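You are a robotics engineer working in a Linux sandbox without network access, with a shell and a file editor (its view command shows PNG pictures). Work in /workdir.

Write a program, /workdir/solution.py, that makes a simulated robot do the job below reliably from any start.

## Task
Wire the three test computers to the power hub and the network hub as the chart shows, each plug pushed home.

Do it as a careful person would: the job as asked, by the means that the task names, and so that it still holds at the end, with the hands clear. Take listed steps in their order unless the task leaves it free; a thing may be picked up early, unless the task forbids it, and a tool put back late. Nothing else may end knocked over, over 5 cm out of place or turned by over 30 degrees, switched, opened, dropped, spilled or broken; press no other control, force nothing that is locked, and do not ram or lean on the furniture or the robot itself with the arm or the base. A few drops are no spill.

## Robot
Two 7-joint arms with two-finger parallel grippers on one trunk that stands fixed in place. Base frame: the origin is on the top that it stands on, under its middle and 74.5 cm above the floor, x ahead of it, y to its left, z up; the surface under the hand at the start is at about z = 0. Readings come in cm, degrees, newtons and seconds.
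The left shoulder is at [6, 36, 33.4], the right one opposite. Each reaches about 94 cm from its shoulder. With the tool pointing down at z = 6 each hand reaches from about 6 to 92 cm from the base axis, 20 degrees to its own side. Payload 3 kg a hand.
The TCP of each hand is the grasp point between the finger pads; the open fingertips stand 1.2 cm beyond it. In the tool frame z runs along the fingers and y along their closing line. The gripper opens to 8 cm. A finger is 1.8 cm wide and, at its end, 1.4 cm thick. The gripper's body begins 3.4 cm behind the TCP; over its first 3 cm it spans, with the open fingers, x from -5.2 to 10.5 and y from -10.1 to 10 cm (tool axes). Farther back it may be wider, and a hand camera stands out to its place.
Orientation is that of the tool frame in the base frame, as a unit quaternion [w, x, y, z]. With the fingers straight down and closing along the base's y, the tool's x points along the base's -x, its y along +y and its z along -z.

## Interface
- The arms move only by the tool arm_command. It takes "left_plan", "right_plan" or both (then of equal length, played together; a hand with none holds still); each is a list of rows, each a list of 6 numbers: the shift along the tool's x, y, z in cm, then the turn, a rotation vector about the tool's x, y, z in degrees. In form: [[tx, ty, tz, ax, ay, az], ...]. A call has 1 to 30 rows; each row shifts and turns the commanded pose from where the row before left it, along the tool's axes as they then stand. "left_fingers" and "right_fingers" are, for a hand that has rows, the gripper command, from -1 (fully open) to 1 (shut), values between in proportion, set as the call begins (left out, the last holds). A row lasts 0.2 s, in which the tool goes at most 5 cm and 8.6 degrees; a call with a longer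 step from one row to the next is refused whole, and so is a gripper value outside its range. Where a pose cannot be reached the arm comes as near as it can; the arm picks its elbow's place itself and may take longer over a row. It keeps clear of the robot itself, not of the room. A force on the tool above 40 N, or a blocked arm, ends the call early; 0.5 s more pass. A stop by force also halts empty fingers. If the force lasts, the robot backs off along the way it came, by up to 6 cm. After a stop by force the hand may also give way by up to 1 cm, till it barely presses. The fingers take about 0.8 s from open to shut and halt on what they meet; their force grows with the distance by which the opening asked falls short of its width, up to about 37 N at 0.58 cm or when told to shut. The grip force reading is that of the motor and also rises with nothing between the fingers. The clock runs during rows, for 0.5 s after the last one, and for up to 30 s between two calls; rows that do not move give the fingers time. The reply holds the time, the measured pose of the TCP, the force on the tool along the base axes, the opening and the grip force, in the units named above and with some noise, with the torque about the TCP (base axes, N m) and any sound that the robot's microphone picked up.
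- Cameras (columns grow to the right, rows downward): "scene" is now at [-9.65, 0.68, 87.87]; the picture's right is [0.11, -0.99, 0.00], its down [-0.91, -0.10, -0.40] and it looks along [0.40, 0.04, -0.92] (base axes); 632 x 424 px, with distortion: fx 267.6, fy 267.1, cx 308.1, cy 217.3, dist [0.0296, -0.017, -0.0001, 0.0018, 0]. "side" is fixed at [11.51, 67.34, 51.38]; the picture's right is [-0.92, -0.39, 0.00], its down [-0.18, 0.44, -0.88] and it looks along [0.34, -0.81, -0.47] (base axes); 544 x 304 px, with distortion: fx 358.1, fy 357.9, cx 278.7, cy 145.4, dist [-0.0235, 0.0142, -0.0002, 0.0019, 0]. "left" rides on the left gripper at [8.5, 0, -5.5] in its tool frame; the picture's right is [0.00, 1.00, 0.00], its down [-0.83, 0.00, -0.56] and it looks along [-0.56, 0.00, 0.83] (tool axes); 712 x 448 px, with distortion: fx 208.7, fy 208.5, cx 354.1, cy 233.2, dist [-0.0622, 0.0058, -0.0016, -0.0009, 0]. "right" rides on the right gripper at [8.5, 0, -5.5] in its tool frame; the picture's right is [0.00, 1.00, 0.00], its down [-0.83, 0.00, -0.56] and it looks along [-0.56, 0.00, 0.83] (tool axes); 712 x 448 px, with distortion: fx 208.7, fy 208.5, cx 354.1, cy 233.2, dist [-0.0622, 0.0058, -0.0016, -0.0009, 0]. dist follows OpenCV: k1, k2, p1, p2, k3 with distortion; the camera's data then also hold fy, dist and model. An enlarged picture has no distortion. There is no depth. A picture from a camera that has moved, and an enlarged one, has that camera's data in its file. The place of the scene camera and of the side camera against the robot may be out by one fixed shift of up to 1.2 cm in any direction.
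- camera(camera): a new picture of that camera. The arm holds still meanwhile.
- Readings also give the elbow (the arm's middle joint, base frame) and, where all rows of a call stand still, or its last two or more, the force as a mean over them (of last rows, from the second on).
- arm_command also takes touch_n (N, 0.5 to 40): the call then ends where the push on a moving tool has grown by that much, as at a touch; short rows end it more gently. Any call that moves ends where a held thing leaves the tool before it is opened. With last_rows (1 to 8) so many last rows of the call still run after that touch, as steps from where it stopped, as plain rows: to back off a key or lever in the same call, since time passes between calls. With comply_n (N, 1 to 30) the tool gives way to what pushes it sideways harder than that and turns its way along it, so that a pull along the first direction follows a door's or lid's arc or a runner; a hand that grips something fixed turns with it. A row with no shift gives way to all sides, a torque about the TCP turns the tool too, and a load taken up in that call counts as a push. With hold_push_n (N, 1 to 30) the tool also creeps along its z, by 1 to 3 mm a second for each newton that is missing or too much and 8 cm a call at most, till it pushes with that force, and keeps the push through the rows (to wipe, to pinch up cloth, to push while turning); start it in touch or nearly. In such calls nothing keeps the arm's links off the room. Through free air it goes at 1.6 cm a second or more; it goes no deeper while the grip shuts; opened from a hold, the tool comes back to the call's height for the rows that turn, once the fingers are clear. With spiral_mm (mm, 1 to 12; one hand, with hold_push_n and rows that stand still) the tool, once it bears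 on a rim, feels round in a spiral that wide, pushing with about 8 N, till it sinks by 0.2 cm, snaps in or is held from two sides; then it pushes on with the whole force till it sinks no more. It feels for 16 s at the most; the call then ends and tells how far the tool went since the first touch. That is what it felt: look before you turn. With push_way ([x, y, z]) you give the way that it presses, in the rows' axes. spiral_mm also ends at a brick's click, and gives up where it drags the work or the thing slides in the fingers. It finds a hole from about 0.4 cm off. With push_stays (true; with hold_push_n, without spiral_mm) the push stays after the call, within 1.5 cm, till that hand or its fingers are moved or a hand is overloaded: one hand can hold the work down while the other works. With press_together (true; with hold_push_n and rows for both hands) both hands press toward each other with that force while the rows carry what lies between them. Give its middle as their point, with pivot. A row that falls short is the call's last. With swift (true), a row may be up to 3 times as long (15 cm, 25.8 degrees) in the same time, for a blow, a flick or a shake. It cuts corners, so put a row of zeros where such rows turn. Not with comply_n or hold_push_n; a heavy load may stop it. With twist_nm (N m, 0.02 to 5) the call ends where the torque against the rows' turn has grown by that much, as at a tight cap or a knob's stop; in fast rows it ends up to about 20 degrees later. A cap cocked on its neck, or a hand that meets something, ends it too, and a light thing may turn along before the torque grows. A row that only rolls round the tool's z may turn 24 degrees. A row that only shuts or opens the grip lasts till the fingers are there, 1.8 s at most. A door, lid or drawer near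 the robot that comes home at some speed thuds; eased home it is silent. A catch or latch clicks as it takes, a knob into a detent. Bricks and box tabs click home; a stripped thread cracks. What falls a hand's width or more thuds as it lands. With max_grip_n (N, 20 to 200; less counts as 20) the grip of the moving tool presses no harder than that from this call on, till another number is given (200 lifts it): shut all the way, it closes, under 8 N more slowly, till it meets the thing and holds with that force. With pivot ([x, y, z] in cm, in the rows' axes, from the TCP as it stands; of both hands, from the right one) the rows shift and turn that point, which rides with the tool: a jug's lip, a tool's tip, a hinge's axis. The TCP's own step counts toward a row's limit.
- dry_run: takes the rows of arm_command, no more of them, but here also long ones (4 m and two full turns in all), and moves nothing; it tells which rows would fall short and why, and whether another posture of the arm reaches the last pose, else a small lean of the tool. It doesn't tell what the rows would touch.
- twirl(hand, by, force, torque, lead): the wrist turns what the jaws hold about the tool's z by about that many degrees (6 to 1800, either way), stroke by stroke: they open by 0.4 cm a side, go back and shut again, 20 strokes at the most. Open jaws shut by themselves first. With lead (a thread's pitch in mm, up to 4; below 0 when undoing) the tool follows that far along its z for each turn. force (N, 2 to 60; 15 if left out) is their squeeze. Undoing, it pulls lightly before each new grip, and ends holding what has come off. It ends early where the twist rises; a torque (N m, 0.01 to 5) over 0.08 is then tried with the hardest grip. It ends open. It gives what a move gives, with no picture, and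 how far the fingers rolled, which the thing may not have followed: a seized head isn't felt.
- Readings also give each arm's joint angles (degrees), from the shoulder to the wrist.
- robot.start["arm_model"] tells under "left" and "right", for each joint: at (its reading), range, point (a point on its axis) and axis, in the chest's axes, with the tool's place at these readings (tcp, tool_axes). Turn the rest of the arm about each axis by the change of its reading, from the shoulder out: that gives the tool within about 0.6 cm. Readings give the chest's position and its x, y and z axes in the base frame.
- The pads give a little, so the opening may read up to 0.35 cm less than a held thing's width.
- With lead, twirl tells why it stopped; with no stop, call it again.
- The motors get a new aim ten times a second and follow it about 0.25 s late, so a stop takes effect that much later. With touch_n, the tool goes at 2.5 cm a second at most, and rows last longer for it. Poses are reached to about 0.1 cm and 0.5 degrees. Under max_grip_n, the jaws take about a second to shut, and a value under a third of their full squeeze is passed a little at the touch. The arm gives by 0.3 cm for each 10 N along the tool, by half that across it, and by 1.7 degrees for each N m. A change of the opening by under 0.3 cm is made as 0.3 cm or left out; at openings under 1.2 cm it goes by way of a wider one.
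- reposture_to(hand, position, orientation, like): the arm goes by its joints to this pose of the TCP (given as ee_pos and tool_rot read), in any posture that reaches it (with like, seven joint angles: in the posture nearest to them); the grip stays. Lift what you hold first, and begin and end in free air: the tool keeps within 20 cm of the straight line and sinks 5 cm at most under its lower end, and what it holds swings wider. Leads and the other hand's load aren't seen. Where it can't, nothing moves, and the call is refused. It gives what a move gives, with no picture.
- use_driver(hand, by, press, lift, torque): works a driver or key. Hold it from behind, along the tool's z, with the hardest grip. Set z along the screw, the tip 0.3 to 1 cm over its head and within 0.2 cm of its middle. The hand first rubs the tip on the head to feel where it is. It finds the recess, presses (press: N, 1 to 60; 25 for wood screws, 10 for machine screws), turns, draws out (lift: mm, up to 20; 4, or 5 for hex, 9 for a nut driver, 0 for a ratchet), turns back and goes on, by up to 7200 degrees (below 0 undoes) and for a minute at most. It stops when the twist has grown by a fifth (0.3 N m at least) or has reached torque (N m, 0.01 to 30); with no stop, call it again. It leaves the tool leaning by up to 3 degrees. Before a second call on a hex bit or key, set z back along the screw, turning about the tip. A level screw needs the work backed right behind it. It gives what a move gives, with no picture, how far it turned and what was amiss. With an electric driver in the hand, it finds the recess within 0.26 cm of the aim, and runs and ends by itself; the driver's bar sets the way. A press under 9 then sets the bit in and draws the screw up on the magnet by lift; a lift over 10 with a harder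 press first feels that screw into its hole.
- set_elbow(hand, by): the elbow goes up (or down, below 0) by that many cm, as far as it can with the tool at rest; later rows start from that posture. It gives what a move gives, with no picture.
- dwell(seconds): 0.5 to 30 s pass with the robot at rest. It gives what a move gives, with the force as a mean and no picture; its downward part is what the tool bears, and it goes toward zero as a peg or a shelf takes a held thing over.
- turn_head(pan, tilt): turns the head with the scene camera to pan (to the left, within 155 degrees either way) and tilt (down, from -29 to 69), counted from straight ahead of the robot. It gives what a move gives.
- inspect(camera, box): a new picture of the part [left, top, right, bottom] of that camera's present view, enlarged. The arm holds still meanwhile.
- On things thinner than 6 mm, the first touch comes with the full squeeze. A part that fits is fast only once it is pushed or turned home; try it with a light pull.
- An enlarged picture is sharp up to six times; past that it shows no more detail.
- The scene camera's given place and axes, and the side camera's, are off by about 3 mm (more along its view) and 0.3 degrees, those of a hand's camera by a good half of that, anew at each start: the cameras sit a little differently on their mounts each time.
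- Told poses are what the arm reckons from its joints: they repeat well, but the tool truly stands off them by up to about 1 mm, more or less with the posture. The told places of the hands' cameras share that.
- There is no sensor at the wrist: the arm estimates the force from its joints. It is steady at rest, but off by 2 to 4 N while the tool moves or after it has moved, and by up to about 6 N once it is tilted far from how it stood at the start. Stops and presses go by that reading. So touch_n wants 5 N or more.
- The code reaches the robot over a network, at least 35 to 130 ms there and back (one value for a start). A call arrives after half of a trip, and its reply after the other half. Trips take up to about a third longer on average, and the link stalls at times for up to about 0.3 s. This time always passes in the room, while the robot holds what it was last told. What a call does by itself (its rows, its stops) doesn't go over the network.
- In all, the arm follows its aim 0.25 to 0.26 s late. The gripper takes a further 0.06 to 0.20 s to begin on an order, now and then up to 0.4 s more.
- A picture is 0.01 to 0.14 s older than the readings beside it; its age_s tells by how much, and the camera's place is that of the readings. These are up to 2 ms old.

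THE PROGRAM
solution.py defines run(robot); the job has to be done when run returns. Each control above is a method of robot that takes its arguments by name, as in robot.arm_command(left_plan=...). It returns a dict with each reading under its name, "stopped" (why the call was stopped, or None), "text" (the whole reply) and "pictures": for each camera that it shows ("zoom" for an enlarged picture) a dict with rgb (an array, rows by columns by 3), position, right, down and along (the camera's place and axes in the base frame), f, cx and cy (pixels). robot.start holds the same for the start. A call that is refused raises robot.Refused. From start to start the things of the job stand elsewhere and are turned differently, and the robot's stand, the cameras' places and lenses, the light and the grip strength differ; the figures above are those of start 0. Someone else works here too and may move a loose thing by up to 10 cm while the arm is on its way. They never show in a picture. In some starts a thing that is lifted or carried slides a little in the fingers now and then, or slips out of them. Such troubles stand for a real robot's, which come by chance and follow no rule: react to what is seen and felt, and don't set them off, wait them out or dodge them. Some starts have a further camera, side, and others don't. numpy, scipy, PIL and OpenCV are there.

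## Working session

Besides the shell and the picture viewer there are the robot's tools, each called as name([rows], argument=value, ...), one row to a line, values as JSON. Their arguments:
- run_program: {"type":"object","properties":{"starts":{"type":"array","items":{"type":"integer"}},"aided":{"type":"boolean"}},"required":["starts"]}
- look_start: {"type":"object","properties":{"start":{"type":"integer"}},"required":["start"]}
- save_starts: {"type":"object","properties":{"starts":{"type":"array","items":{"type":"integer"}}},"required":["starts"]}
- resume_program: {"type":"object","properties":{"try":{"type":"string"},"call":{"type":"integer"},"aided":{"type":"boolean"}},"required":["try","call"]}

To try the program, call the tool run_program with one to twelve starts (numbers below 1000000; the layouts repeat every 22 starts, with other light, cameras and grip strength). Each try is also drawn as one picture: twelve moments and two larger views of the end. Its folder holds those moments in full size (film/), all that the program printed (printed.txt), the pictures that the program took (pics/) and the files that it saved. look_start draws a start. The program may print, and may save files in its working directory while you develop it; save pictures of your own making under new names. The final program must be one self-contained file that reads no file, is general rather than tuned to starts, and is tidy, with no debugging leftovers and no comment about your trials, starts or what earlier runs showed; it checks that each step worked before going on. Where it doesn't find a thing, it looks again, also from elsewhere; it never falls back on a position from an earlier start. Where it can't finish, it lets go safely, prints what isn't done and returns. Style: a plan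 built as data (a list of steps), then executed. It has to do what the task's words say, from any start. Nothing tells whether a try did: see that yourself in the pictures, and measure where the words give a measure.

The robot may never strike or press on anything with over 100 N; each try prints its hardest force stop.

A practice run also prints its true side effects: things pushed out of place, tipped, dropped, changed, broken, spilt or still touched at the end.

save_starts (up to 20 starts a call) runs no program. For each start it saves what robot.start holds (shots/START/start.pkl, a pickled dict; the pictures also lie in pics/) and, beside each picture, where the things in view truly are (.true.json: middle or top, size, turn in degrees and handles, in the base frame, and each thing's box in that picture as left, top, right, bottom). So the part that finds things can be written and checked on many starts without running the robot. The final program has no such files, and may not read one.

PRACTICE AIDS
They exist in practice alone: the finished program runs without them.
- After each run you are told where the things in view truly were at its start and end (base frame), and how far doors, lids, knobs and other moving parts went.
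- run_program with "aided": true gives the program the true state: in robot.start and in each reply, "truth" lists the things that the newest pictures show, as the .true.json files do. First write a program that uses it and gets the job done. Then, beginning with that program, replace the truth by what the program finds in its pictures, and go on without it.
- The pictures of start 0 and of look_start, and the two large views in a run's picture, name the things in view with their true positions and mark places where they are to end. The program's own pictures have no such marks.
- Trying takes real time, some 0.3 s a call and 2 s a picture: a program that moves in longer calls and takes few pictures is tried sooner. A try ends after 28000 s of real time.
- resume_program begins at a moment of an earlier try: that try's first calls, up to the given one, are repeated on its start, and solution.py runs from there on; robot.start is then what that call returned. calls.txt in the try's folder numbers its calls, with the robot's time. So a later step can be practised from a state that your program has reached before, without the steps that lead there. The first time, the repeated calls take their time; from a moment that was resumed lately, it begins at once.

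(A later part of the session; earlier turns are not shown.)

```bash
cd /workdir; cat dev/parts/80_job.py
```

```text
# ------------------------------------------------------------------ the order of the wires

End = namedtuple("End", "plug socket trouble hooked")
NEAREST, ROOMY = 6.8, 9.0


def side_of(wire, socket):
    """1 for the left socket of a wire, -1 for the right one."""
    return np.sign(2 * socket.y - sum(end.y for end in wire.sockets))


def hanging_course(rig, wire):
    """Roughly where a wire lies once both its plugs are in."""
    a, b = (socket.y for socket in wire.sockets)
    across = np.cos(np.linspace(0, np.pi, 30))
    depth = BODY + RELIEF + np.sqrt((0.48 * CABLE_LENGTH) ** 2 - ((a - b) / 2) ** 2) * (1 - across ** 2) ** 0.85
    local = np.stack([-depth, (a + b) / 2 + (a - b) / 2 * across, 0 * depth], 1)
    return on_rig(rig, [[5.0, a, 0.0], *local, [5.0, b, 0.0]])[:, :2]


def hook_pull(rig, wire, plug, socket):
    """How far a hung wire is dragged aside when a plug whose cable lies under it is lifted over to a socket."""
    low, high = sorted(end.y for end in wire.sockets)
    y = in_rig(rig, at_height(plug.xy, 0.0))[1]
    leftward, rightward = socket.y - (low if y < low else high), (high if y > high else low) - socket.y
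    pull = max(leftward * (y <= high), rightward * (y >= low), 0.0)
    return pull * smoothstep(within([hanging_course(rig, wire)], [plug.xy, *plug.cable[:13:3]]), -2.0, -0.5)


def loose_end(rig, plug, socket, hung, trouble=0.0):
    """A plug with its socket, and the hung wires that it would hook badly on its way there."""
    return End(plug, socket, trouble, [wire for wire in hung if hook_pull(rig, wire, plug, socket) > 4.5])


def match_ends(rig, wire, lead, hung):
    """The plugs of a free lead with their sockets, and the trouble of moving each one first, least first.

    The first move should open the fold wide, so that the other plug only turns where it lies: a narrow fold pushes
    it against the rig, and a taut cable drags it. The first plug can be freed from a hook, the second one hardly.
    """
    across = {plug: in_rig(rig, at_height(plug.xy, 0.0))[1] for plug in lead}
    if wire.colour == "black":
        sockets = dict(zip(sorted(lead, key=lambda plug: -plug.width), sorted(wire.sockets, key=lambda socket: socket.kind)))
    else:
        sockets = dict(zip(sorted(lead, key=across.get), sorted(wire.sockets, key=lambda socket: socket.y)))
    pulls = {plug: sum((hook_pull(rig, other, plug, sockets[plug]) / 6) ** 2 for other in hung) for plug in lead}
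    ends = []
    for plug, socket in sockets.items():
        gap, way = (socket.y - across[plug.partner]) * side_of(wire, socket), max(depth_of(rig, plug.xy) - 4, 4.0)
        span = np.hypot(gap, depth_of(rig, plug.partner.xy) - BODY - RELIEF)
        trouble = (0.4 * max(3 - gap, 0) + 0.03 * way * max(10 - gap, 0) + 0.03 * max(gap - 18, 0) + 0.3 * max(span - 28, 0)
                   + min(pulls[plug], 1.0) + min(2 * pulls[plug.partner], 6.0))
        ends.append(loose_end(rig, plug, socket, hung, trouble))
    return sorted(ends, key=lambda end: end.trouble)


def in_the_way(course, lead):
    """How much a cable along a course would hinder taking the plugs of a lead."""
    return sum(smoothstep(np.linalg.norm(course - plug.xy, axis=1).min(), 3.6, 2.0) for plug in lead)


def middle_of(lead):
    return (lead[0].xy + lead[1].xy) / 2


def order_wires(rig, wires, leads, hung):
    """The wires in the order that leaves the fewest plugs under cables, each with where its lead lies."""

    @functools.cache
    def hindered(lead, other):
        return in_the_way(np.concatenate([plug.cable[:33] for plug in other] + [[plug.xy for plug in other]]), lead)

    @functools.cache
    def alone(wire, lead, before):
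        return (match_ends(rig, wire, lead, before)[0].trouble
                + 0.6 * sum(in_the_way(hanging_course(rig, other), lead) for other in before))

    def trouble(order):
        order = [(wire, lead) for wire, lead in order if lead]
        return sum(alone(wire, lead, frozenset([*hung, *(other for other, _ in order[:k])]))
                   + sum(hindered(lead, later) for _, later in order[k + 1:]) for k, (wire, lead) in enumerate(order))

    shares = []
    for colour in sorted({wire.colour for wire in wires}):
        own = [wire for wire in wires if wire.colour == colour]
        found = ([lead for lead in leads if lead[0].colour == colour] + [None] * len(own))[:len(own)]
        shares.append([list(zip(own, share)) for share in itertools.permutations(found)])
    best = min((order for share in itertools.product(*shares) for order in itertools.permutations(sum(share, []))),
               key=trouble)
    return [(wire, lead and middle_of(lead)) for wire, lead in sorted(best, key=lambda item: item[1] is not None)]


# ------------------------------------------------------------------ the job

class Job:
    """The state of the work, and the steps that advance it; each step tells whether it worked.

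    One hand works at a time while the other is parked. Each suits the side of the bench away from its shoulder.
    """

    VIEWPOINTS = ((-14.0, -1.0), (-9.0, 9.0), (-9.0, -9.0), (-17.0, 5.0))

    def __init__(self, robot):
        self.robot, self.sounds = robot, []
        self.hands = [Hand(robot, name, self.sounds) for name in ("right", "left")]
        self.hand = self.wires = self.doubted = None
        self.seated, self.failures, self.drags_left = {}, [], 12
        self.droops, self.tippings = dict.fromkeys(SOCKETS.values(), 0.0), dict.fromkeys(SOCKETS.values(), 0)

    @property
    def rig(self):
        return self.hand.rig

    @property
    def room(self):
        return Room(self.hand, self.seated)

    def over_rig(self, x, y, z, pitch=0.0):
        return Pose(at_height(on_rig(self.rig, [x, y, 0.0]), z), self.rig[3], pitch)

    def lookout(self, hand, viewpoint=0):
        """The pose from which a hand sees the whole bench in front of the rig."""
        x, y = self.VIEWPOINTS[viewpoint % len(self.VIEWPOINTS)]
        eye = at_height(on_rig(hand.rig, [x, y, 0.0]), 45.0)
        eye[1] = np.clip(eye[1], hand.arm.shoulder[1] - 54, hand.arm.shoulder[1] + 54)
        return camera_pose(eye, hand.rig[3], -25.0)

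    def come_up(self, viewpoint=0):
        hand = self.hand
        low = [pose for pose in retreat(self.rig, hand.aim) if pose.place[2] > hand.aim.place[2]]
        hand.move(*low, self.lookout(hand, viewpoint), rest=2)
        if abs(hand.joints[2]) > 12:
            hand.swing_to(self.lookout(hand, viewpoint))

    def hands_in_turn(self):
        return sorted(self.hands, key=lambda hand: hand is not self.hand)

    def use(self, hand):
        """Parks the working hand if it is the other one, and brings this one over the bench."""
        if hand is not self.hand:
            if self.hand:
                self.come_up()
                self.hand.park()
            self.hand = hand
            hand.swing_to(self.lookout(hand))

    # -------------------------------------------------------------- getting ready

    def find_rig(self):
        rig = spot_rig(View(self.robot.start["pictures"]["scene"]))
        for hand in self.hands:
            hand.park()
        for pan in (0.0, -30.0, 30.0):
            if rig is None:
                self.robot.turn_head(pan=pan, tilt=60.0)
                rig = spot_rig(View(self.robot.camera(camera="scene")["pictures"]["scene"]))
        for hand in self.hands:
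            hand.rig = rig
        return rig is not None

    def measure_sockets(self):
        """Lets each hand measure the sockets for itself; one that can't takes no part in the work."""
        self.hands = [hand for hand in self.hands if self.calibrate(hand)]
        if self.hands:
            self.use(self.hands[-1])
        return bool(self.hands)

    def face_sockets(self, y, back, zoom, **fingers):
        """A picture of the sockets round a place in their row, or None where the arm doesn't get to."""
        for pitch in (0.0, -10.0, -20.0):
            pose = self.over_rig(-back - 0.08 * pitch, y, 10.0, pitch)
            if self.hand.arm.may_reach(pose) and self.room.passes(pose, *retreat(self.rig, pose)):
                self.hand.move(pose, rest=2, **fingers)
                return self.hand.look(on_rig(self.rig, [0.0, y, 0.5]), zoom)
        return None

    def calibrate(self, hand):
        """Calibrates a hand's camera on its open fingers, then fits the rig to the rims of the sockets."""
        self.use(hand)
        middle = [socket for socket in SOCKETS.values() if abs(socket.y) < 11]
        for y, back in ((0.0, 3.0), (2.0, 4.5), (-3.0, 2.0), (4.0, 3.0)):
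            view = self.face_sockets(y, back, 2.2, opening=8.0)
            shift = view and camera_shift(view, hand.opening)
            if shift is not None:
                hand.shift = shift
                view.eye = view.tcp + view.tool @ (CAMERA_PLACE + shift)
                rig, share = fit_rims([view], search_rims(view, self.rig, middle), middle, [1, 1, 1, 2])
                if share > 0.5:
                    views = [view, self.face_sockets(17.0, back, 3.0), self.face_sockets(-17.0, back, 3.0)]
                    rig, share = fit_rims(list(filter(None, views)), rig, list(SOCKETS.values()), [1, 1, 1, 2])
                if share > 0.5:
                    hand.rig = rig
                    return True
        return False

    def read_wiring(self):
        for hand, (x, y, z) in itertools.product(self.hands[::-1], ((3, 0, 36), (0, 3, 33), (5, -3, 40), (-4, 0, 36))):
            pose = self.over_rig(x, y, z)
            if hand.arm.may_reach(pose):
                self.use(hand)
                hand.move(self.over_rig(-3.0, y, z), pose, rest=1)
                self.wires = read_chart(hand.look(on_rig(self.rig, [14.0, 0.0, 5.0]), 2.2), self.rig)
                if self.wires:
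                    return True
        return False

    # -------------------------------------------------------------- looking

    def survey(self, viewpoint=0):
        """The map of the whole bench in front of the rig."""
        self.come_up(viewpoint)
        views = [self.hand.look(at_height(on_rig(self.rig, [-17.0, side, 0.0]), 0.0), 2.45) for side in (14.0, -14.0)]
        return Bench(views, self.rig, on_rig(self.rig, [-18.0, 0.0, 0.0]), (22.0, 42.0))

    def loose_leads(self, bench, colour):
        wires = [wire for wire in self.wires if wire.colour == colour and not self.joined(wire)]
        anchors = [socket for wire in wires for socket in wire.sockets if socket in self.seated]
        return find_leads(bench, colour, len(wires), anchors, self.seated) if wires else []

    def free_leads(self, bench):
        return [lead for colour in bench.maps for lead in self.loose_leads(bench, colour) if not lead[1].socket]

    def joined(self, wire):
        return all(socket in self.seated for socket in wire.sockets)

    @property
    def hung(self):
        return list(filter(self.joined, self.wires))

    def close_pose(self, hand, plug):
        """The pose from which a hand best sees a plug from above, or None."""
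        room, middle = Room(hand, self.seated, [self.lookout(hand)]), at_height(plug.xy - 1.5 * heading(plug.yaw)[:2], 21.0)
        away = unit(at_height(middle - hand.arm.shoulder, 0.0))
        options = sorted(itertools.product((0, 3, -3, 6, -6), (-25, -35, -12, 0), (0, 30, -30)),
                         key=lambda option: 0.3 * abs(option[0]) + 0.03 * abs(option[1] + 25) + 0.01 * abs(option[2]))
        poses = (camera_pose(middle + ahead * away, hand.rig[3] + yaw, pitch) for ahead, pitch, yaw in options)
        return next((pose for pose in poses if room.admits(pose, 8.0) and room.passes(pose)), None)

    def look_closely(self, pose, plug):
        """The map round a plug from above, and the plug on it; None for a plug that has gone."""
        middle = at_height(plug.xy - 1.5 * heading(plug.yaw)[:2], 0.0)
        self.hand.move(pose, rest=1)
        bench = Bench([self.hand.look(middle, 2.4)], self.rig, middle, (12.0, 14.0), 0.05)
        return bench, refine_plug(bench, plug)

    # -------------------------------------------------------------- making room

    def drag(self, plugs, choose):
        """Moves a lead along the bench by the grasp that choose(room, plug) finds; tells whether it set about it."""
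        for hand, plug in itertools.product(self.hands_in_turn() if self.drags_left else (), plugs):
            grasp = choose(Room(hand, self.seated, [self.lookout(hand)]), plug)
            if grasp:
                self.use(hand)
                self.drags_left -= 1
                if self.pick_up(plug, grasp):
                    hand.move(grasp.leave, stride=0.8, touch_n=9.0)
                    self.release()
                return True
        return False

    def draw_back(self, bench, lead):
        """Draws back a free lead if a plug of it lies too near the rig."""
        depth = min(depth_of(self.rig, plug.xy) for plug in lead)
        shift = (ROOMY - depth) * unit(at_height(on_rig(self.rig, [-90.0, 0.0, 0.0])[:2] - middle_of(lead), 0.0))
        return depth < NEAREST and self.drag(lead, lambda room, plug: choose_draw(bench, room, plug, shift, self.failures))

    def unhook(self, bench, end):
        """Swings a plug out from under the hung wires that it would hook."""
        courses = [hanging_course(self.rig, wire) for wire in end.hooked]
        side = np.sign(end.socket.y - in_rig(self.rig, at_height(end.plug.xy, 0.0))[1])
        return courses and self.drag([end.plug], lambda room, plug: choose_swing(bench, room, plug, courses, side, self.failures))

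    # -------------------------------------------------------------- one wire

    def loose_ends(self, wire, leads, near):
        """The plugs that could go in next, each with its socket."""
        empty = [socket for socket in wire.sockets if socket not in self.seated]
        if len(empty) == 1:
            return [loose_end(self.rig, a, empty[0], self.hung) for a, b in leads if b.socket in wire.sockets]
        free = sorted((lead for lead in leads if not lead[1].socket),
                      key=lambda lead: 0 if near is None else np.linalg.norm(middle_of(lead) - near))
        return match_ends(self.rig, wire, free[0], self.hung) if free else []

    def choose_end(self, bench, ends):
        """Picks the end and the hand that suit best and looks closely; returns the end, its plug and the grasp."""
        options = []
        for end, hand in itertools.product(ends, self.hands):
            cramped = max(52 - np.linalg.norm(end.plug.xy - hand.arm.shoulder[:2]), 0.0)
            options.append((end.trouble + 0.03 * cramped + 0.4 * (hand is not self.hand), end, hand))
        ranked = []
        for trouble, end, hand in sorted(options, key=lambda option: option[0]):
            pose = all(trouble < total for total, *_ in ranked) and self.close_pose(hand, end.plug)
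            room = pose and Room(hand, self.seated, [self.lookout(hand), pose])
            grasp = room and choose_grasp(bench, room, end.plug, end.socket, self.failures, self.droops[end.socket])
            if grasp:
                ranked.append((trouble + grasp.cost, end, hand, pose))
        for _, end, hand, pose in sorted(ranked, key=lambda option: option[0]):
            self.use(hand)
            close, plug = self.look_closely(pose, end.plug)
            grasp = plug and choose_grasp(close, self.room, plug, end.socket, self.failures, self.droops[end.socket])
            if grasp:
                return end, plug, grasp
            self.come_up()
        return None

    def connect(self, wire, near):
        """Plugs in both ends of a wire, moving a plug to a better place first where it lies badly."""
        misses = drags = 0
        for _ in range(12):
            self.check_after_pop()
            if self.joined(wire) or misses > len(self.VIEWPOINTS):
                break
            bench = self.survey(misses)
            ends = self.loose_ends(wire, self.loose_leads(bench, wire.colour), near)
            if len(ends) == 2 and drags < 3 and (self.unhook(bench, ends[0]) or self.draw_back(bench, [end.plug for end in ends])):
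                drags += 1
                continue
            choice = self.choose_end(bench, ends)
            if not choice:
                misses += 1
                continue
            end, plug, grasp = choice
            near = plug.partner.xy
            if self.pick_up(plug, grasp):
                self.deliver(bench, wire, end, self.square_up(end.socket, grasp))
        return self.joined(wire)

    def deliver(self, bench, wire, end, grasp):
        """Takes the held plug to the socket that it fits, or else lays it down where it can be taken better."""
        hand, behind, side = self.hand, grasp.hold.behind, side_of(wire, end.socket)
        lift = hand.tcp[2] - grasp_pose(grasp).place[2] + roll_lift(grasp.roll, grasp.opening)
        empty = [socket for socket in sorted(wire.sockets, key=lambda socket: socket != end.socket) if socket not in self.seated]
        socket = next((socket for socket in empty if self.holds_plug_for(socket)), None)
        on_its_side = not socket and any(abs(hand.gripped - SHAPES[other.kind].height) < 0.09 for other in wire.sockets)
        droop = 0.0
        if grasp.leave:
            hand.move(grasp.leave, stride=0.6, touch_n=9.0)
        if socket and grasp.direct:
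            if self.push_in(socket, planned_grip(socket.kind, grasp.pitch, behind, lift), bool(end.hooked)):
                self.seated[socket] = wire.colour
                return
            droop = self.droops[socket]
        else:
            self.failures.append(end.plug.xy)
        pitches = [grasp.pitch + (-1) ** grasp.backward * share * (droop + 10) for share in (1.0, 0.6, 0.3, 0.0)]
        rest = choose_rest(bench, self.room, end.plug, grasp, side, pitches[3 * (behind > TAIL):], self.failures)
        self.tippings[end.socket] += on_its_side
        if not (rest and on_its_side and self.tippings[end.socket] > 1 and self.tip_over(rest, self.tippings[end.socket])):
            self.put_down(rest or grasp_pose(grasp), 4.0 if behind > TAIL + 0.3 else TRAVEL_Z)

    def holds_plug_for(self, socket):
        return SHAPES[socket.kind].width - 0.09 < self.hand.gripped < SHAPES[socket.kind].widest

    def pick_up(self, plug, grasp):
        """Takes hold as planned, and tells whether something of about the right thickness is in the fingers."""
        hand, pose, thin = self.hand, grasp_pose(grasp), grasp.hold.behind > TAIL
        hand.move(pose.at(TRAVEL_Z + 1), opening=grasp.opening, rest=1)
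        spot = at_height(pose.place, 0.5)
        if self.doubted is None or np.linalg.norm(plug.xy - self.doubted) > 0.5:
            if not still_there(Bench([hand.look(spot, 3.0)], self.rig, spot, (6.0, 6.0), 0.05), plug, grasp.hold.behind):
                self.doubted = plug.xy
                return False
        if grasp.entry:
            hand.move(grasp.entry.at(TRAVEL_Z), opening=0.0, rest=3)
            if hand.move(grasp.entry, stride=0.5, touch_n=9.0):
                hand.move(pose.moved(SWEEP_LIFT * UP), stride=0.4, touch_n=9.0)
            hand.set_fingers(grasp.opening)
        else:
            hand.move(pose.moved(3.8 * UP), stride=1.0)
        if not hand.stopped:
            hand.move(pose, stride=0.3, touch_n=9.0)
        if np.linalg.norm(hand.tcp - pose.place) < 0.45:
            hand.set_fingers(0.0)
            if 0.19 < hand.gripped < (0.8 if thin else 1.75):
                return True
            hand.set_fingers(grasp.opening)
        self.failures.append(pose.place[:2])
        hand.rise_to(TRAVEL_Z, stride=1.0)
        return False

    def square_up(self, socket, grasp):
        """Takes a plug that the fingers have caught by its edges anew with the hand rolled; returns the grasp."""
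        hand, widest = self.hand, SHAPES[socket.kind].widest
        for roll in (0.0, 13.0, -13.0) if socket.kind != "round" else ():
            rolled = grasp._replace(roll=roll, opening=widest + 0.5)
            if hand.gripped > widest and self.room.clears(grasp_pose(rolled), rolled.opening):
                hand.move(hand.aim.moved(0.3 * UP), opening=rolled.opening, rest=2)
                hand.move(grasp_pose(rolled), stride=0.3, touch_n=9.0)
                hand.set_fingers(0.0)
                grasp = rolled
        return grasp

    def carry(self, pose, z=TRAVEL_Z):
        """Takes what the hand holds over the other cables to above a pose; tells whether it still holds it."""
        hand, width = self.hand, self.hand.opening
        hand.rise_to(z, stride=1.5)
        hand.move(pose.at(hand.aim.place[2]), stride=1.5, rest=1)
        return hand.opening > max(0.6 * width, 0.1)

    def put_down(self, pose, z):
        """Lays down what the hand holds: along the bench where the way is short, else by way of a height."""
        hand = self.hand
        if np.linalg.norm(pose.place - hand.aim.place) < 7.0:
            hand.move(hand.aim.at(max(hand.aim.place[2], pose.place[2] + 0.6)), stride=0.5)
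            hand.move(pose.moved(0.6 * UP), stride=0.8, touch_n=9.0)
        elif not self.carry(pose, z):
            return self.release()
        hand.move(pose._replace(place=at_height(hand.aim.place, pose.place[2] + 0.1)), stride=0.5, touch_n=9.0)
        self.release()

    def release(self):
        self.hand.set_fingers(self.hand.opening + 1.2)
        self.hand.rise_to(TRAVEL_Z, stride=2.0)

    def tip_over(self, rest, count):
        """Rolls a plug that lay on its side and lets it settle, one way or the other by turns."""
        hand, above = self.hand, rest.at(8.5)
        for roll in np.array([55.0, -55.0]) * (-1) ** count:
            rolled = above._replace(roll=roll)
            away = rolled.moved(-5.0 * rolled.axes[:, 2])
            if self.room.clears(rolled, 3.0) and self.room.passes(above, rolled, away, above.at(14.0)):
                if self.carry(above, above.place[2]):
                    hand.move(rolled, rest=1)
                hand.set_fingers(3.0)
                hand.move(away, above.at(14.0), stride=2.0)
                return True
        return False

    def look_at_grip(self, socket, grip, hooked):
        """Brings the held plug before its socket, nose first, and measures on the way how it sits in the fingers.

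        A hooked cable slides off toward the back when the plug is turned well into its way.
        """
        hand, views = self.hand, []
        ready = pushing_pose(self.rig, socket, grip, -LOOK_GAP)
        ready = ready.at(max(TRAVEL_Z, ready.place[2] + 1.2))
        side = np.copysign(1.0, in_rig(self.rig, ready.place)[1] - in_rig(self.rig, hand.tcp)[1])
        hand.rise_to(TRAVEL_Z, stride=1.5)
        for angle in (55 * side, 22 * side, -22 * side, 0.0)[not hooked:]:
            aside = ready.moved(-1.5 * heading(self.rig[3]))._replace(yaw=ready.yaw + angle)
            way = [hand.aim.toward(aside, 0.15)._replace(yaw=aside.yaw), aside] if abs(angle) > 30 else [aside]
            if self.room.passes(*way, ready):
                break
        for poses in (way, [ready]):
            hand.move(*poses, stride=1.5, rest=1)
            views.append(hand.look(hand.tcp + 0.7 * hand.axes[:, 2], 4.0))
        return measure_grip(views, socket.kind, grip)

    def push_in(self, socket, grip, hooked):
        """Pushes the held plug home and lets go. A miss is felt round in a spiral, a jam is eased by tilting."""
        hand, shape, forward = self.hand, SHAPES[socket.kind], heading(self.rig[3])

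        def snapped():
            return self.sounds[heard:][-1:] == ["snap"]

        for attempt, tilt in enumerate((0.0, 0.0, 5.0, -5.0)):
            seen = self.look_at_grip(socket, grip, hooked and not attempt)
            if not shape.width - 0.2 < hand.gripped < shape.widest + 0.1:
                return False
            if not attempt:
                self.droops[socket] = 30.0 * (self.droops[socket] < 15) if seen is None else 0.7 * (seen[2] - grip[2])
            grip = grip if seen is None else seen
            before, home = (pushing_pose(self.rig, socket, grip, depth, tilt) for depth in (-0.7, shape.tip))
            if not (self.room.clears(home.moved(-0.6 * forward), shape.width)
                    and self.room.passes(before, home, *retreat(self.rig, home))):
                return False
            heard = len(self.sounds)
            hand.move(before.moved(-0.7 * forward), stride=0.5, touch_n=12.0)
            hand.move(before, stride=0.5, rest=2)
            hand.move(before, rest=1)
            hand.move(home.moved(0.9 * forward), stride=0.2, touch_n=24.0, loaded=True)
            if not snapped():
                hand.shift_by(-0.1 * forward, loaded=True)
                hand.command([STILL] * 2, hold_push_n=25.0, spiral_mm=5.0, push_way=list(map(float, hand.axes.T @ forward)))
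                hand.take_measured()
            if snapped():
                self.let_go(shape)
                return True
            hand.shift_by(((before.place - hand.tcp) @ forward - 0.7) * forward, stride=0.4)
        return False

    def let_go(self, shape):
        """Eases the push on a plug in its socket, opens just enough and rises."""
        hand, forward = self.hand, heading(self.rig[3])
        hand.shift_by(((hand.tcp - hand.aim.place) @ forward) * forward, loaded=True)
        hand.set_fingers(shape.width + 0.45)
        hand.shift_by(4.0 * UP - 0.2 * forward, stride=1.0)

    # -------------------------------------------------------------- checking

    def press_home(self, socket):
        """Takes the plug in a socket and presses it home; a socket found empty is noted as such."""
        shape, forward = SHAPES[socket.kind], heading(self.rig[3])
        for hand, pitch in itertools.product(self.hands_in_turn(), (4, 12, -4, -10)):
            pose = pushing_pose(hand.rig, socket, planned_grip(socket.kind, pitch, 0.5), shape.tip)
            if Room(hand, self.seated, [self.lookout(hand)]).passes(pose.at(TRAVEL_Z + 2), pose):
                self.use(hand)
                hand.rise_to(TRAVEL_Z + 2)
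                hand.move(pose.at(TRAVEL_Z + 2), opening=shape.width + 0.5, rest=2)
                if hand.move(pose, stride=0.3, touch_n=9.0):
                    hand.set_fingers(0.0)
                    if self.holds_plug_for(socket):
                        hand.shift_by(2.0 * forward, stride=0.2, touch_n=22.0, loaded=True)
                    else:
                        del self.seated[socket]
                return self.let_go(shape)

    def check_after_pop(self):
        if "pop" in self.sounds:
            self.check_seats()

    def check_seats(self):
        """Looks at the plugs that were put in and presses home the doubtful ones, or all if a loose one isn't seen."""
        pops, sound = self.sounds.count("pop"), set()
        self.sounds.clear()
        for y in (18.2, 8.0, 0.0, -8.0, -18.2):
            sockets = [socket for socket in self.seated if abs(socket.y - y) < 4]
            for hand in self.hands_in_turn() if sockets else ():
                self.use(hand)
                hand.rise_to(TRAVEL_Z + 2)
                view = self.face_sockets(y, 3.0, 4.0, opening=8.0)
                if view:
                    sound |= {socket for socket in sockets if sits_home(view, self.rig, socket)}
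                    break
        doubtful = [socket for socket in self.seated if socket not in sound]
        for socket in sorted(self.seated if len(doubtful) < pops else doubtful, key=lambda socket: socket.y):
            self.press_home(socket)

    # -------------------------------------------------------------- the end

    def plan_wiring(self):
        self.check_seats()
        if all(map(self.joined, self.wires)):
            return []
        while True:
            bench = self.survey()
            leads = self.free_leads(bench)
            if not any(self.draw_back(bench, lead) for lead in leads):
                return order_wires(self.rig, [wire for wire in self.wires if not self.joined(wire)], leads, self.hung)

    def stand_clear(self):
        if self.hand:
            self.hand.set_fingers(max(self.hand.opening + 0.4, 1.9))
            self.come_up()


Step = namedtuple("Step", "what action arguments")


def run(robot):
    job = Job(robot)
    preparation = [Step("find the rig", job.find_rig, ()),
                   Step("measure the sockets", job.measure_sockets, ()),
                   Step("read the chart", job.read_wiring, ())]
    for step in preparation:
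        if not step.action(*step.arguments):
            job.stand_clear()
            print(f"Nothing is wired: could not {step.what}.")
            return
    for _ in range(4):
        plan = [Step(f"join {wire.sockets[0].name} to {wire.sockets[1].name}", job.connect, (wire, near))
                for wire, near in job.plan_wiring()]
        if not plan:
            break
        for step in plan:
            step.action(*step.arguments)
    job.stand_clear()
    undone = [f"Not done: {a.name} to {b.name}." for _, (a, b) in job.wires if not {a, b} <= set(job.seated)]
    print("\n".join(undone) or "All six leads are in as the chart shows.")
```

```bash
cd /workdir; cat dev/parts/50_grasp.py
```

```text
# ------------------------------------------------------------------ where the hand fits

FINGER, TRAVEL_Z, SWEEP_LIFT, LOOK_GAP = 1.45, 7.4, 1.22, 1.6
HEAD_POST = np.array([-10.0, 0.0])
ROBOT_FEET = ((0.0, 0.0, 6.5), (4.0, 36.0, 12.0), (4.0, -36.0, 12.0))


def block(xs, ys, zs):
    return np.array(list(itertools.product(xs, ys, zs)), float)


HAND_UNDERSIDE = np.concatenate([block([-2.15, 0.0, 2.15], np.linspace(-10.3, 10.3, 21), [-3.4]),
                                 block([-2.15, 2.15], np.linspace(-10.3, 10.3, 11), [-5.5]),
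                                 block([-5.4, -4.1, -2.9], [-1.9, 0.0, 1.9], [-4.4, -6.0]),
                                 block([7.5, 9.6], [-1.7, 0.0, 1.7], [-5.1]), block([11.0], [-1.7, 1.7], [-7.0])])
FINGER_OUTLINE = np.concatenate([block([-0.9, 0.9], [0.0, FINGER], [1.2, 0.3, -0.5, -1.0]),
                                 block([-1.05, 1.05], [2.7], [-2.1])])


class Room:
    """What a hand has to keep clear of, and where its arm can go next, or after it has passed through some poses."""

    def __init__(self, hand, seated, via=()):
        self.rig, self.arm, self.seats = hand.rig, hand.arm, [socket.y for socket in seated]
        self.joints, self.pose = hand.joints, hand.aim
        if via:
            self.joints, self.pose = self.arm.follow(self.joints, [self.pose, *via])[-1], via[-1]

    def top(self, points):
        """The height to keep above: over the rig, its rail, the plugs in it, what stands beside the work, and the robot."""
        x, y, _ = np.moveaxis(in_rig(self.rig, points), -1, 0)
        top = np.where(np.abs(y) > 45, np.inf, np.where(np.abs(y) > 36, 3.6, 0.0))
        for foot_x, foot_y, radius in ROBOT_FEET:
            top[np.hypot(points[:, 0] - foot_x, points[:, 1] - foot_y) < radius] = np.inf
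        top = np.maximum(top, 2.4 * ((x > -1.0) & (np.abs(y) < RIG_HALF + 3)))
        for seat in self.seats:
            top = np.maximum(top, 5.0 * (np.abs(y - seat) < np.interp(x, [-7.0, -6.0, -3.0], [0.0, 0.7, 1.1])))
        return np.maximum(top, (BOX_TOP + 0.25) * ((x > -0.35) & (np.abs(y) < RIG_HALF + 0.4)))

    def clears(self, pose, opening):
        axes, finger = pose.axes, FINGER_OUTLINE + [0, opening / 2, 0]
        points = pose.place + np.concatenate([HAND_UNDERSIDE, finger, finger * [1, -1, 1]]) @ axes.T
        return bool((points[:, 2] > self.top(points)).all() and points[:len(HAND_UNDERSIDE), 2].min() > 1.5
                    and abs(in_rig(self.rig, pose.place - FLANGE * axes[:, 2])[1]) < 39)

    def admits(self, pose, opening):
        return self.arm.may_reach(pose) and self.clears(pose, opening)

    def passes(self, *poses):
        """Whether the arm can go through poses clear of its joints' stops, the head's post and the side wall."""
        course = self.arm.follow(self.joints, [self.pose, *poses])
        elbows = np.array([self.arm.frames(joints)[2][3] for joints in course[::2]])
        return (self.arm.within_range(course) and in_rig(self.rig, elbows)[:, 1].min() > -37.5
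                and np.linalg.norm(elbows[:, :2] - HEAD_POST, axis=1).min() > 17)


class Clutter:
    """All that lies round a plug and its half of the lead: rigid is the other plugs, soft is the cables."""

    def __init__(self, bench, plug):
        self.bench, self.own = bench, bench.maps[plug.colour]
        forward = heading(plug.yaw)[:2]
        width = max(plug.width, SHAPES[plug.kind].width) + 0.45
        width += 0.9 * abs((plug.xy - bench.eye[:2]) @ heading(plug.yaw + 90)[:2]) / bench.eye[2]
        own = np.maximum(bench.stroke(plug.xy + np.outer([-1.1, 1.7], forward), width),
                         bench.stroke(np.concatenate([[plug.xy], plug.cable[:40]]), 0.9))
        tip = bench.stroke(plug.xy + np.outer([1.5, 2.1], forward), width)
        lying = np.maximum(self.own * (1 - own), bench.others(plug.colour) * (1 - tip))
        self.rigid = np.zeros_like(own)
        for other in bench.plugs:
            if other.score > 0.55 and other.width > 0.8 and np.linalg.norm(other.xy - plug.xy) > 0.9:
                self.rigid = np.maximum(self.rigid, self.outline(other))
        self.soft = (smoothstep(lying, 0.35, 0.7) * (1 - self.rigid)).astype(np.float32)

    def outline(self, plug):
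        shape = SHAPES[plug.kind]
        front, half = BODY / 2 + shape.tip, shape.width / 2
        corners = np.array([[front, half], [front, -half], [-1.3, -half], [-1.9, 0.0], [-1.3, half]])
        corners = np.round(self.bench.pixels(plug.xy + spun(corners, np.array(plug.yaw)))).astype(np.int32)
        return cv2.fillPoly(np.zeros(self.bench.seen.shape, np.float32), [corners], 1.0)

    def area(self, image, xy, yaw, xs, ys):
        """How many square cm of a map lie in a pair of strips, one on each side of a heading."""
        across = np.linspace(*ys, max(int((ys[1] - ys[0]) / 0.15), 2))
        grid = patch_of(np.linspace(*xs, int((xs[1] - xs[0]) / 0.2)), np.concatenate([across, -across]))
        share = self.bench.at(image, np.asarray(xy)[..., None, :] + spun(grid, np.array(yaw))).mean(-1)
        return 2 * (xs[1] - xs[0]) * (ys[1] - ys[0]) * share

    def hindrance(self, xy, yaw, opening):
        """How much is in the way of fingers that come down either side of a point."""
        inner, outer = opening / 2, opening / 2 + FINGER
        strips = ((self.rigid, 25.0, (0.0, outer + 0.15)), (self.rigid, 1.0, (outer, outer + 0.6)),
                  (self.soft, 1.8, (0.0, inner)), (self.soft, 0.7, (inner, outer + 0.1)))
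        return sum(weight * self.area(image, xy, yaw, (-1.15, 1.0), ys) for image, weight, ys in strips)


# ------------------------------------------------------------------ taking a plug

Hold = namedtuple("Hold", "behind xy yaw width most_skew most_lift")
Grasp = namedtuple("Grasp", "cost hold yaw pitch roll opening backward direct entry leave", defaults=[False, None, None])
BODY_GRIPS, PITCHES, ROLLS = (0.0, 0.7), (4, 12, 20, -4, -10, -16, -22, -30), (0, 5, 10)


def roll_lift(roll, opening):
    """How much higher rolled fingers take a plug, since the lower one has to stay off the bench."""
    return (opening / 2 + FINGER - 0.7) * abs(np.sin(np.radians(roll)))


def finger_pose(xy, yaw, pitch, roll=0.0, opening=0.0):
    """The pose with the fingertips just off the bench and their pads either side of a point."""
    lean = np.radians(pitch)
    above = 1.2 * np.cos(lean) + 0.87 * abs(np.sin(lean)) - 0.43 + roll_lift(roll, opening)
    axis = at_height(xy, 0.55 + 0.7 * abs(np.sin(np.radians(roll))))
    return Pose(axis + turn(yaw, 0.0, roll) @ [-0.15 - 0.95 * np.tan(lean), 0.0, above], yaw, pitch, roll)


def grasp_pose(grasp):
    return finger_pose(grasp.hold.xy, grasp.yaw, grasp.pitch, grasp.roll, grasp.opening)


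def planned_grip(kind, pitch, behind, lift=0.0):
    """A grip is where a plug's middle is ahead of the TCP and above it, and the hand's pitch against the plug."""
    ahead, _, above = [behind, 0.0, SHAPES[kind].height / 2 - lift] - finger_pose(np.zeros(2), 0.0, pitch).place
    return np.array([ahead, above, pitch])


def pushing_pose(rig, socket, grip, depth, tilt=0.0):
    """The pose that puts the tip of a held plug so deep into a socket."""
    to_tip = [grip[0] + BODY / 2 + SHAPES[socket.kind].tip, 0.0, grip[1]]
    return Pose(on_rig(rig, [depth, socket.y, 0.0]) - turn(rig[3], tilt) @ to_tip, rig[3], grip[2] + tilt)


def retreat(rig, pose):
    """The way up from the work to where the hand may turn and travel freely."""
    return pose.at(TRAVEL_Z + 2), Pose(at_height(pose.place + 2 * heading(rig[3]), 20.0), pose.yaw, -10.0)


def depth_of(rig, xy):
    """How far in front of the sockets a place is."""
    return -in_rig(rig, at_height(xy, 0.0))[0]


def within(courses, points):
    """How far the innermost of some points lies within the loop of a hung cable; negative if all lie outside."""
    return max(cv2.pointPolygonTest(np.float32(course), (float(x), float(y)), True) for course in courses for x, y in points)


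def holds_on(plug, kind):
    """The places at which the fingers can take a plug: its body, its relief and the cable behind it."""
    forward, width = heading(plug.yaw)[:2], max(plug.width, SHAPES[kind].width)
    most_skew, most_lift = {"patch": (30.0, 0.45), "flat": (24.0, 0.33), "round": (24.0, 0.2)}[kind]
    holds = [Hold(behind, plug.xy - behind * forward, plug.yaw, width, most_skew, most_lift) for behind in BODY_GRIPS]
    holds.append(Hold(TAIL + 0.2, plug.xy - (TAIL + 0.2) * forward, plug.yaw, 0.7, 30.0, 0.17))
    return holds + [Hold(TAIL + 0.5 * k, plug.cable[k], yaw_of(plug.cable[k - 2] - plug.cable[k + 2]), CABLE, 36.0, 0.0)
                    for k in (2, 4, 6, 9, 12, *range(14, 35, 2)) if k < len(plug.cable) - 2]


def choose_entry(clutter, room, xy, pose, opening):
    """Where shut fingers come down beside the cables that cross a point, to sweep them aside; None if none do."""
    if clutter.area(clutter.soft, xy, pose.yaw, (-1.4, 1.2), (0.0, opening / 2 + 0.6)) < 0.04:
        return None
    offsets = patch_of(*[np.arange(-4.5, 4.6, 0.3)] * 2)
    shifts = spun(offsets, np.array(pose.yaw))
    costs = (4 * clutter.area(clutter.soft, xy + shifts, pose.yaw, (-1.25, 1.1), (0.0, FINGER + 0.15))
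             + 0.15 * np.linalg.norm(offsets, axis=1) + 0.15 * np.maximum(-offsets[:, 0], 0))
    entries = (pose.moved([*shift, SWEEP_LIFT]) for shift in shifts[np.argsort(costs)])
    return next((entry for entry in entries if room.admits(entry, 0.0)), None)


def choose_leave(clutter, room, plug, pose, opening):
    """The low pose to which a plug is drawn back, out from under cables, before it is lifted; None if it lies open."""
    if clutter.area(clutter.soft, plug.xy, plug.yaw, (-1.4, 3.0), (0.0, 1.6)) < 0.04:
        return None
    leave = pose.moved(0.5 * UP - 3.0 * heading(plug.yaw))
    return leave if room.admits(leave, opening) else None


def ways_to_take(clutter, room, holds, failures):
    """All grasps on some holds, each with the trouble that it promises in itself."""
    for hold in holds:
        thin = hold.behind > TAIL
        trouble = 2.5 * sum(np.linalg.norm(hold.xy - failure) < 0.9 for failure in failures)
        trouble += 8 * thin * (1 - clutter.bench.at(clutter.own, hold.xy + patch_of(*[[-0.1, 0, 0.1]] * 2)).max())
        for skew, half_turns in itertools.product(np.linspace(-1, 1, 7) * hold.most_skew, (-2, -1, 0, 1, 2)):
            yaw, backward = hold.yaw + skew + 180 * half_turns, half_turns % 2 == 1
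            pitches = [pitch for pitch in PITCHES if room.arm.may_reach(finger_pose(hold.xy, yaw, pitch))]
            for play in (0.85, 0.55) if pitches else ():
                opening = hold.width / np.cos(np.radians(skew)) + 1.8 * abs(np.tan(np.radians(skew))) + play
                cost = (trouble + (skew / 24) ** 2 + 2 * (0.85 - play) + backward
                        + (1 + 2 * thin) * clutter.hindrance(hold.xy, yaw, opening))
                for pitch, roll in itertools.product(pitches, ROLLS):
                    if roll_lift(roll, opening) <= hold.most_lift:
                        yield Grasp(float(cost + 3 * roll_lift(roll, opening)), hold, yaw, pitch,
                                    -roll * np.sign(wrap(yaw - room.rig[3])), opening, backward)


def first_workable(clutter, room, grasps, leave_from, onward):
    """The cheapest grasp that hand and arm can carry out, with how it is entered and left.

    leave_from(pose, opening) gives the low pose to go to first, if any; onward(grasp) lists the poses after the lift.
    """
    barred = set()
    for grasp in sorted(grasps, key=lambda grasp: grasp.cost):
        pose, sort = grasp_pose(grasp), (grasp.hold.behind // 3, grasp.yaw // 15, grasp.pitch, grasp.direct)
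        if sort not in barred and room.clears(pose, grasp.opening):
            entry, leave = choose_entry(clutter, room, grasp.hold.xy, pose, grasp.opening), leave_from(pose, grasp.opening)
            path = [pose.at(TRAVEL_Z + 1), entry or pose, pose, leave or pose, (leave or pose).at(TRAVEL_Z), *onward(grasp)]
            if room.clears(leave or pose, grasp.opening) and room.passes(*path, *retreat(room.rig, path[-1])):
                return grasp._replace(entry=entry, leave=leave)
            barred.add(sort)
    return None


def choose_grasp(bench, room, plug, socket, failures, droop):
    """The best way to take a plug: by its body, ready for its socket, or else anywhere that lets it be moved.

    droop is how far its nose is expected to point down.
    """
    clutter, shape, grasps = Clutter(bench, plug), SHAPES[socket.kind], []
    grips = {(behind, pitch): planned_grip(socket.kind, pitch + droop, behind)
             for behind, pitch in itertools.product(BODY_GRIPS, PITCHES)}
    ready = {key for key, grip in grips.items() if room.admits(pushing_pose(room.rig, socket, grip, shape.tip), shape.width)}
    for grasp in ways_to_take(clutter, room, [hold for hold in holds_on(plug, socket.kind) if hold.behind < 11], failures):
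        behind = grasp.hold.behind
        direct = (behind, grasp.pitch) in ready and not grasp.backward
        cost = grasp.cost + 0.02 * abs(grasp.pitch + droop - 4) + (0.6 * behind if direct else 3.5 + 0.25 * behind)
        grasps.append(grasp._replace(cost=cost, direct=direct))

    def onward(grasp):
        if not grasp.direct:
            return []
        before, home = (pushing_pose(room.rig, socket, grips[grasp.hold.behind, grasp.pitch], depth)
                        for depth in (-LOOK_GAP, 1.5))
        return [before.at(TRAVEL_Z), before, home]

    return first_workable(clutter, room, grasps, functools.partial(choose_leave, clutter, room, plug), onward)


def choose_drag(bench, room, plug, costs, motion, failures):
    """The best way to take the cable behind a plug and move it along the bench.

    costs(hold) tells how ill a hold suits, and motion(pose) where the hand is to go from a pose.
    """
    clutter = Clutter(bench, plug)
    holds = sorted((hold for hold in holds_on(plug, plug.kind) if hold.behind > TAIL + 1), key=costs)[:8]
    grasps = [grasp._replace(cost=grasp.cost + 0.02 * abs(grasp.pitch - 4) + costs(grasp.hold))
              for grasp in ways_to_take(clutter, room, holds, failures)]
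    grasp = first_workable(clutter, room, grasps, lambda pose, _: motion(pose).moved(0.2 * UP), lambda _: [])
    return grasp if grasp and grasp.cost < 6 else None


def choose_draw(bench, room, plug, shift, failures):
    """How to take a lead at its fold and draw it along."""
    return choose_drag(bench, room, plug, lambda hold: 0.3 * abs(hold.behind - TAIL - CABLE_LENGTH / 2),
                       lambda pose: pose.moved(shift), failures)


def choose_swing(bench, room, plug, courses, side, failures):
    """How to take a lead behind some hung cables and swing one plug out from under them, to a side."""
    clutter, fold, options = Clutter(bench, plug), plug.cable[32], []
    front = plug.xy + np.outer([0.0, 2.6, -2.3, -5.0], heading(plug.yaw)[:2])

    def swung(points, angle, back):
        return fold + spun(points - fold, np.array(angle)) - back * heading(bench.rig[3])[:2]

    def motion(pose):
        place = swung(pose.place[None, :2], *best)[0]
        return pose._replace(place=at_height(place, pose.place[2]), yaw=pose.yaw + best[0])

    for angle, back in itertools.product(side * np.arange(0.0, 61.0, 6.0), (0.0, 2.0, 4.0, 6.0, 8.0)):
        moved, yaw = swung(front, angle, back), plug.yaw + angle
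        options.append((0.02 * abs(angle) + 0.15 * back + 0.7 * max(within(courses, moved) + 3.0, 0.0)
                        + 0.5 * max(9 - depth_of(bench.rig, moved[0]), 0.0)
                        + clutter.area(2 * clutter.rigid + 0.5 * clutter.soft, moved[0], yaw, (-2.5, 3.0), (0.0, 3.0)),
                        angle, back))
    best = min(options)[1:]
    return choose_drag(bench, room, plug, lambda hold: 0.15 * hold.behind + max(within(courses, [hold.xy]) + 2.5, 0.0),
                       motion, failures)


def choose_rest(bench, room, plug, grasp, side, pitches, failures):
    """The pose at which to let go so that a plug lies free, turned toward the rig, on that side of its other end.

    The stiff cable should be drawn out on the way, since it rises in an arch when it is pushed together.
    """
    rig, clutter, held, behind = bench.rig, Clutter(bench, plug), room.pose, grasp.hold.behind
    facing = held.yaw + 180 * grasp.backward
    spots = patch_of(np.arange(-20.0, -9.9, 1.0), np.arange(-30.0, 29.1, 1.0))
    xy = rig[:2] + spots @ turn(rig[3])[:2, :2].T
    gap, options = side * (spots[:, 1] - in_rig(rig, at_height(plug.partner.xy, 0.0))[1]), []
    for outward in (0.0, 20.0, 40.0, side * wrap(facing - rig[3])):
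        yaw = rig[3] + side * outward
        holds = xy - behind * heading(yaw)[:2]
        span, shift = np.linalg.norm(holds - plug.partner.tail, axis=1), holds - held.place[:2]
        pushed = (10 * (heading(yaw) - heading(facing))[:2] - shift) @ heading(facing)[:2]
        costs = (2.5 * clutter.area(clutter.rigid, xy, yaw, (-2.5, 3.5), (0.0, 3.6))
                 + 0.6 * clutter.area(clutter.soft, xy, yaw, (-2.0, 3.0), (0.0, 2.8))
                 + clutter.area(clutter.rigid + 0.3 * clutter.soft, xy, yaw, (-2.0 - max(behind, 3), -2.0), (0.0, 2.2))
                 + 0.15 * np.linalg.norm(shift, axis=1) + 0.35 * np.maximum(pushed, 0) + 0.12 * np.abs(spots[:, 0] + 10)
                 + 0.02 * np.abs(outward - np.clip(2.5 * (gap - 4), 0, 35)) + 0.03 * max(abs(outward) - 45, 0)
                 + 0.5 * np.maximum(4 - gap, 0) + 0.1 * np.maximum(16 - span, 0) + 2 * np.maximum(span + behind - 26, 0)
                 + sum(3.0 * (np.linalg.norm(xy - place, axis=1) < 2.5) for place in failures))
        options += [(cost + 0.5 * rank, hold, held.yaw + wrap(yaw - facing), pitch)
                    for cost, hold in zip(costs, holds) for rank, pitch in enumerate(pitches)]
    rests = (finger_pose(*option[1:]) for option in sorted(options, key=lambda option: option[0]))
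    rests = itertools.islice((rest for rest in rests if room.admits(rest, 2.5)), 150)
    return next((rest for rest in rests if room.passes(rest.at(4.0), rest, *retreat(rig, rest))), None)
```

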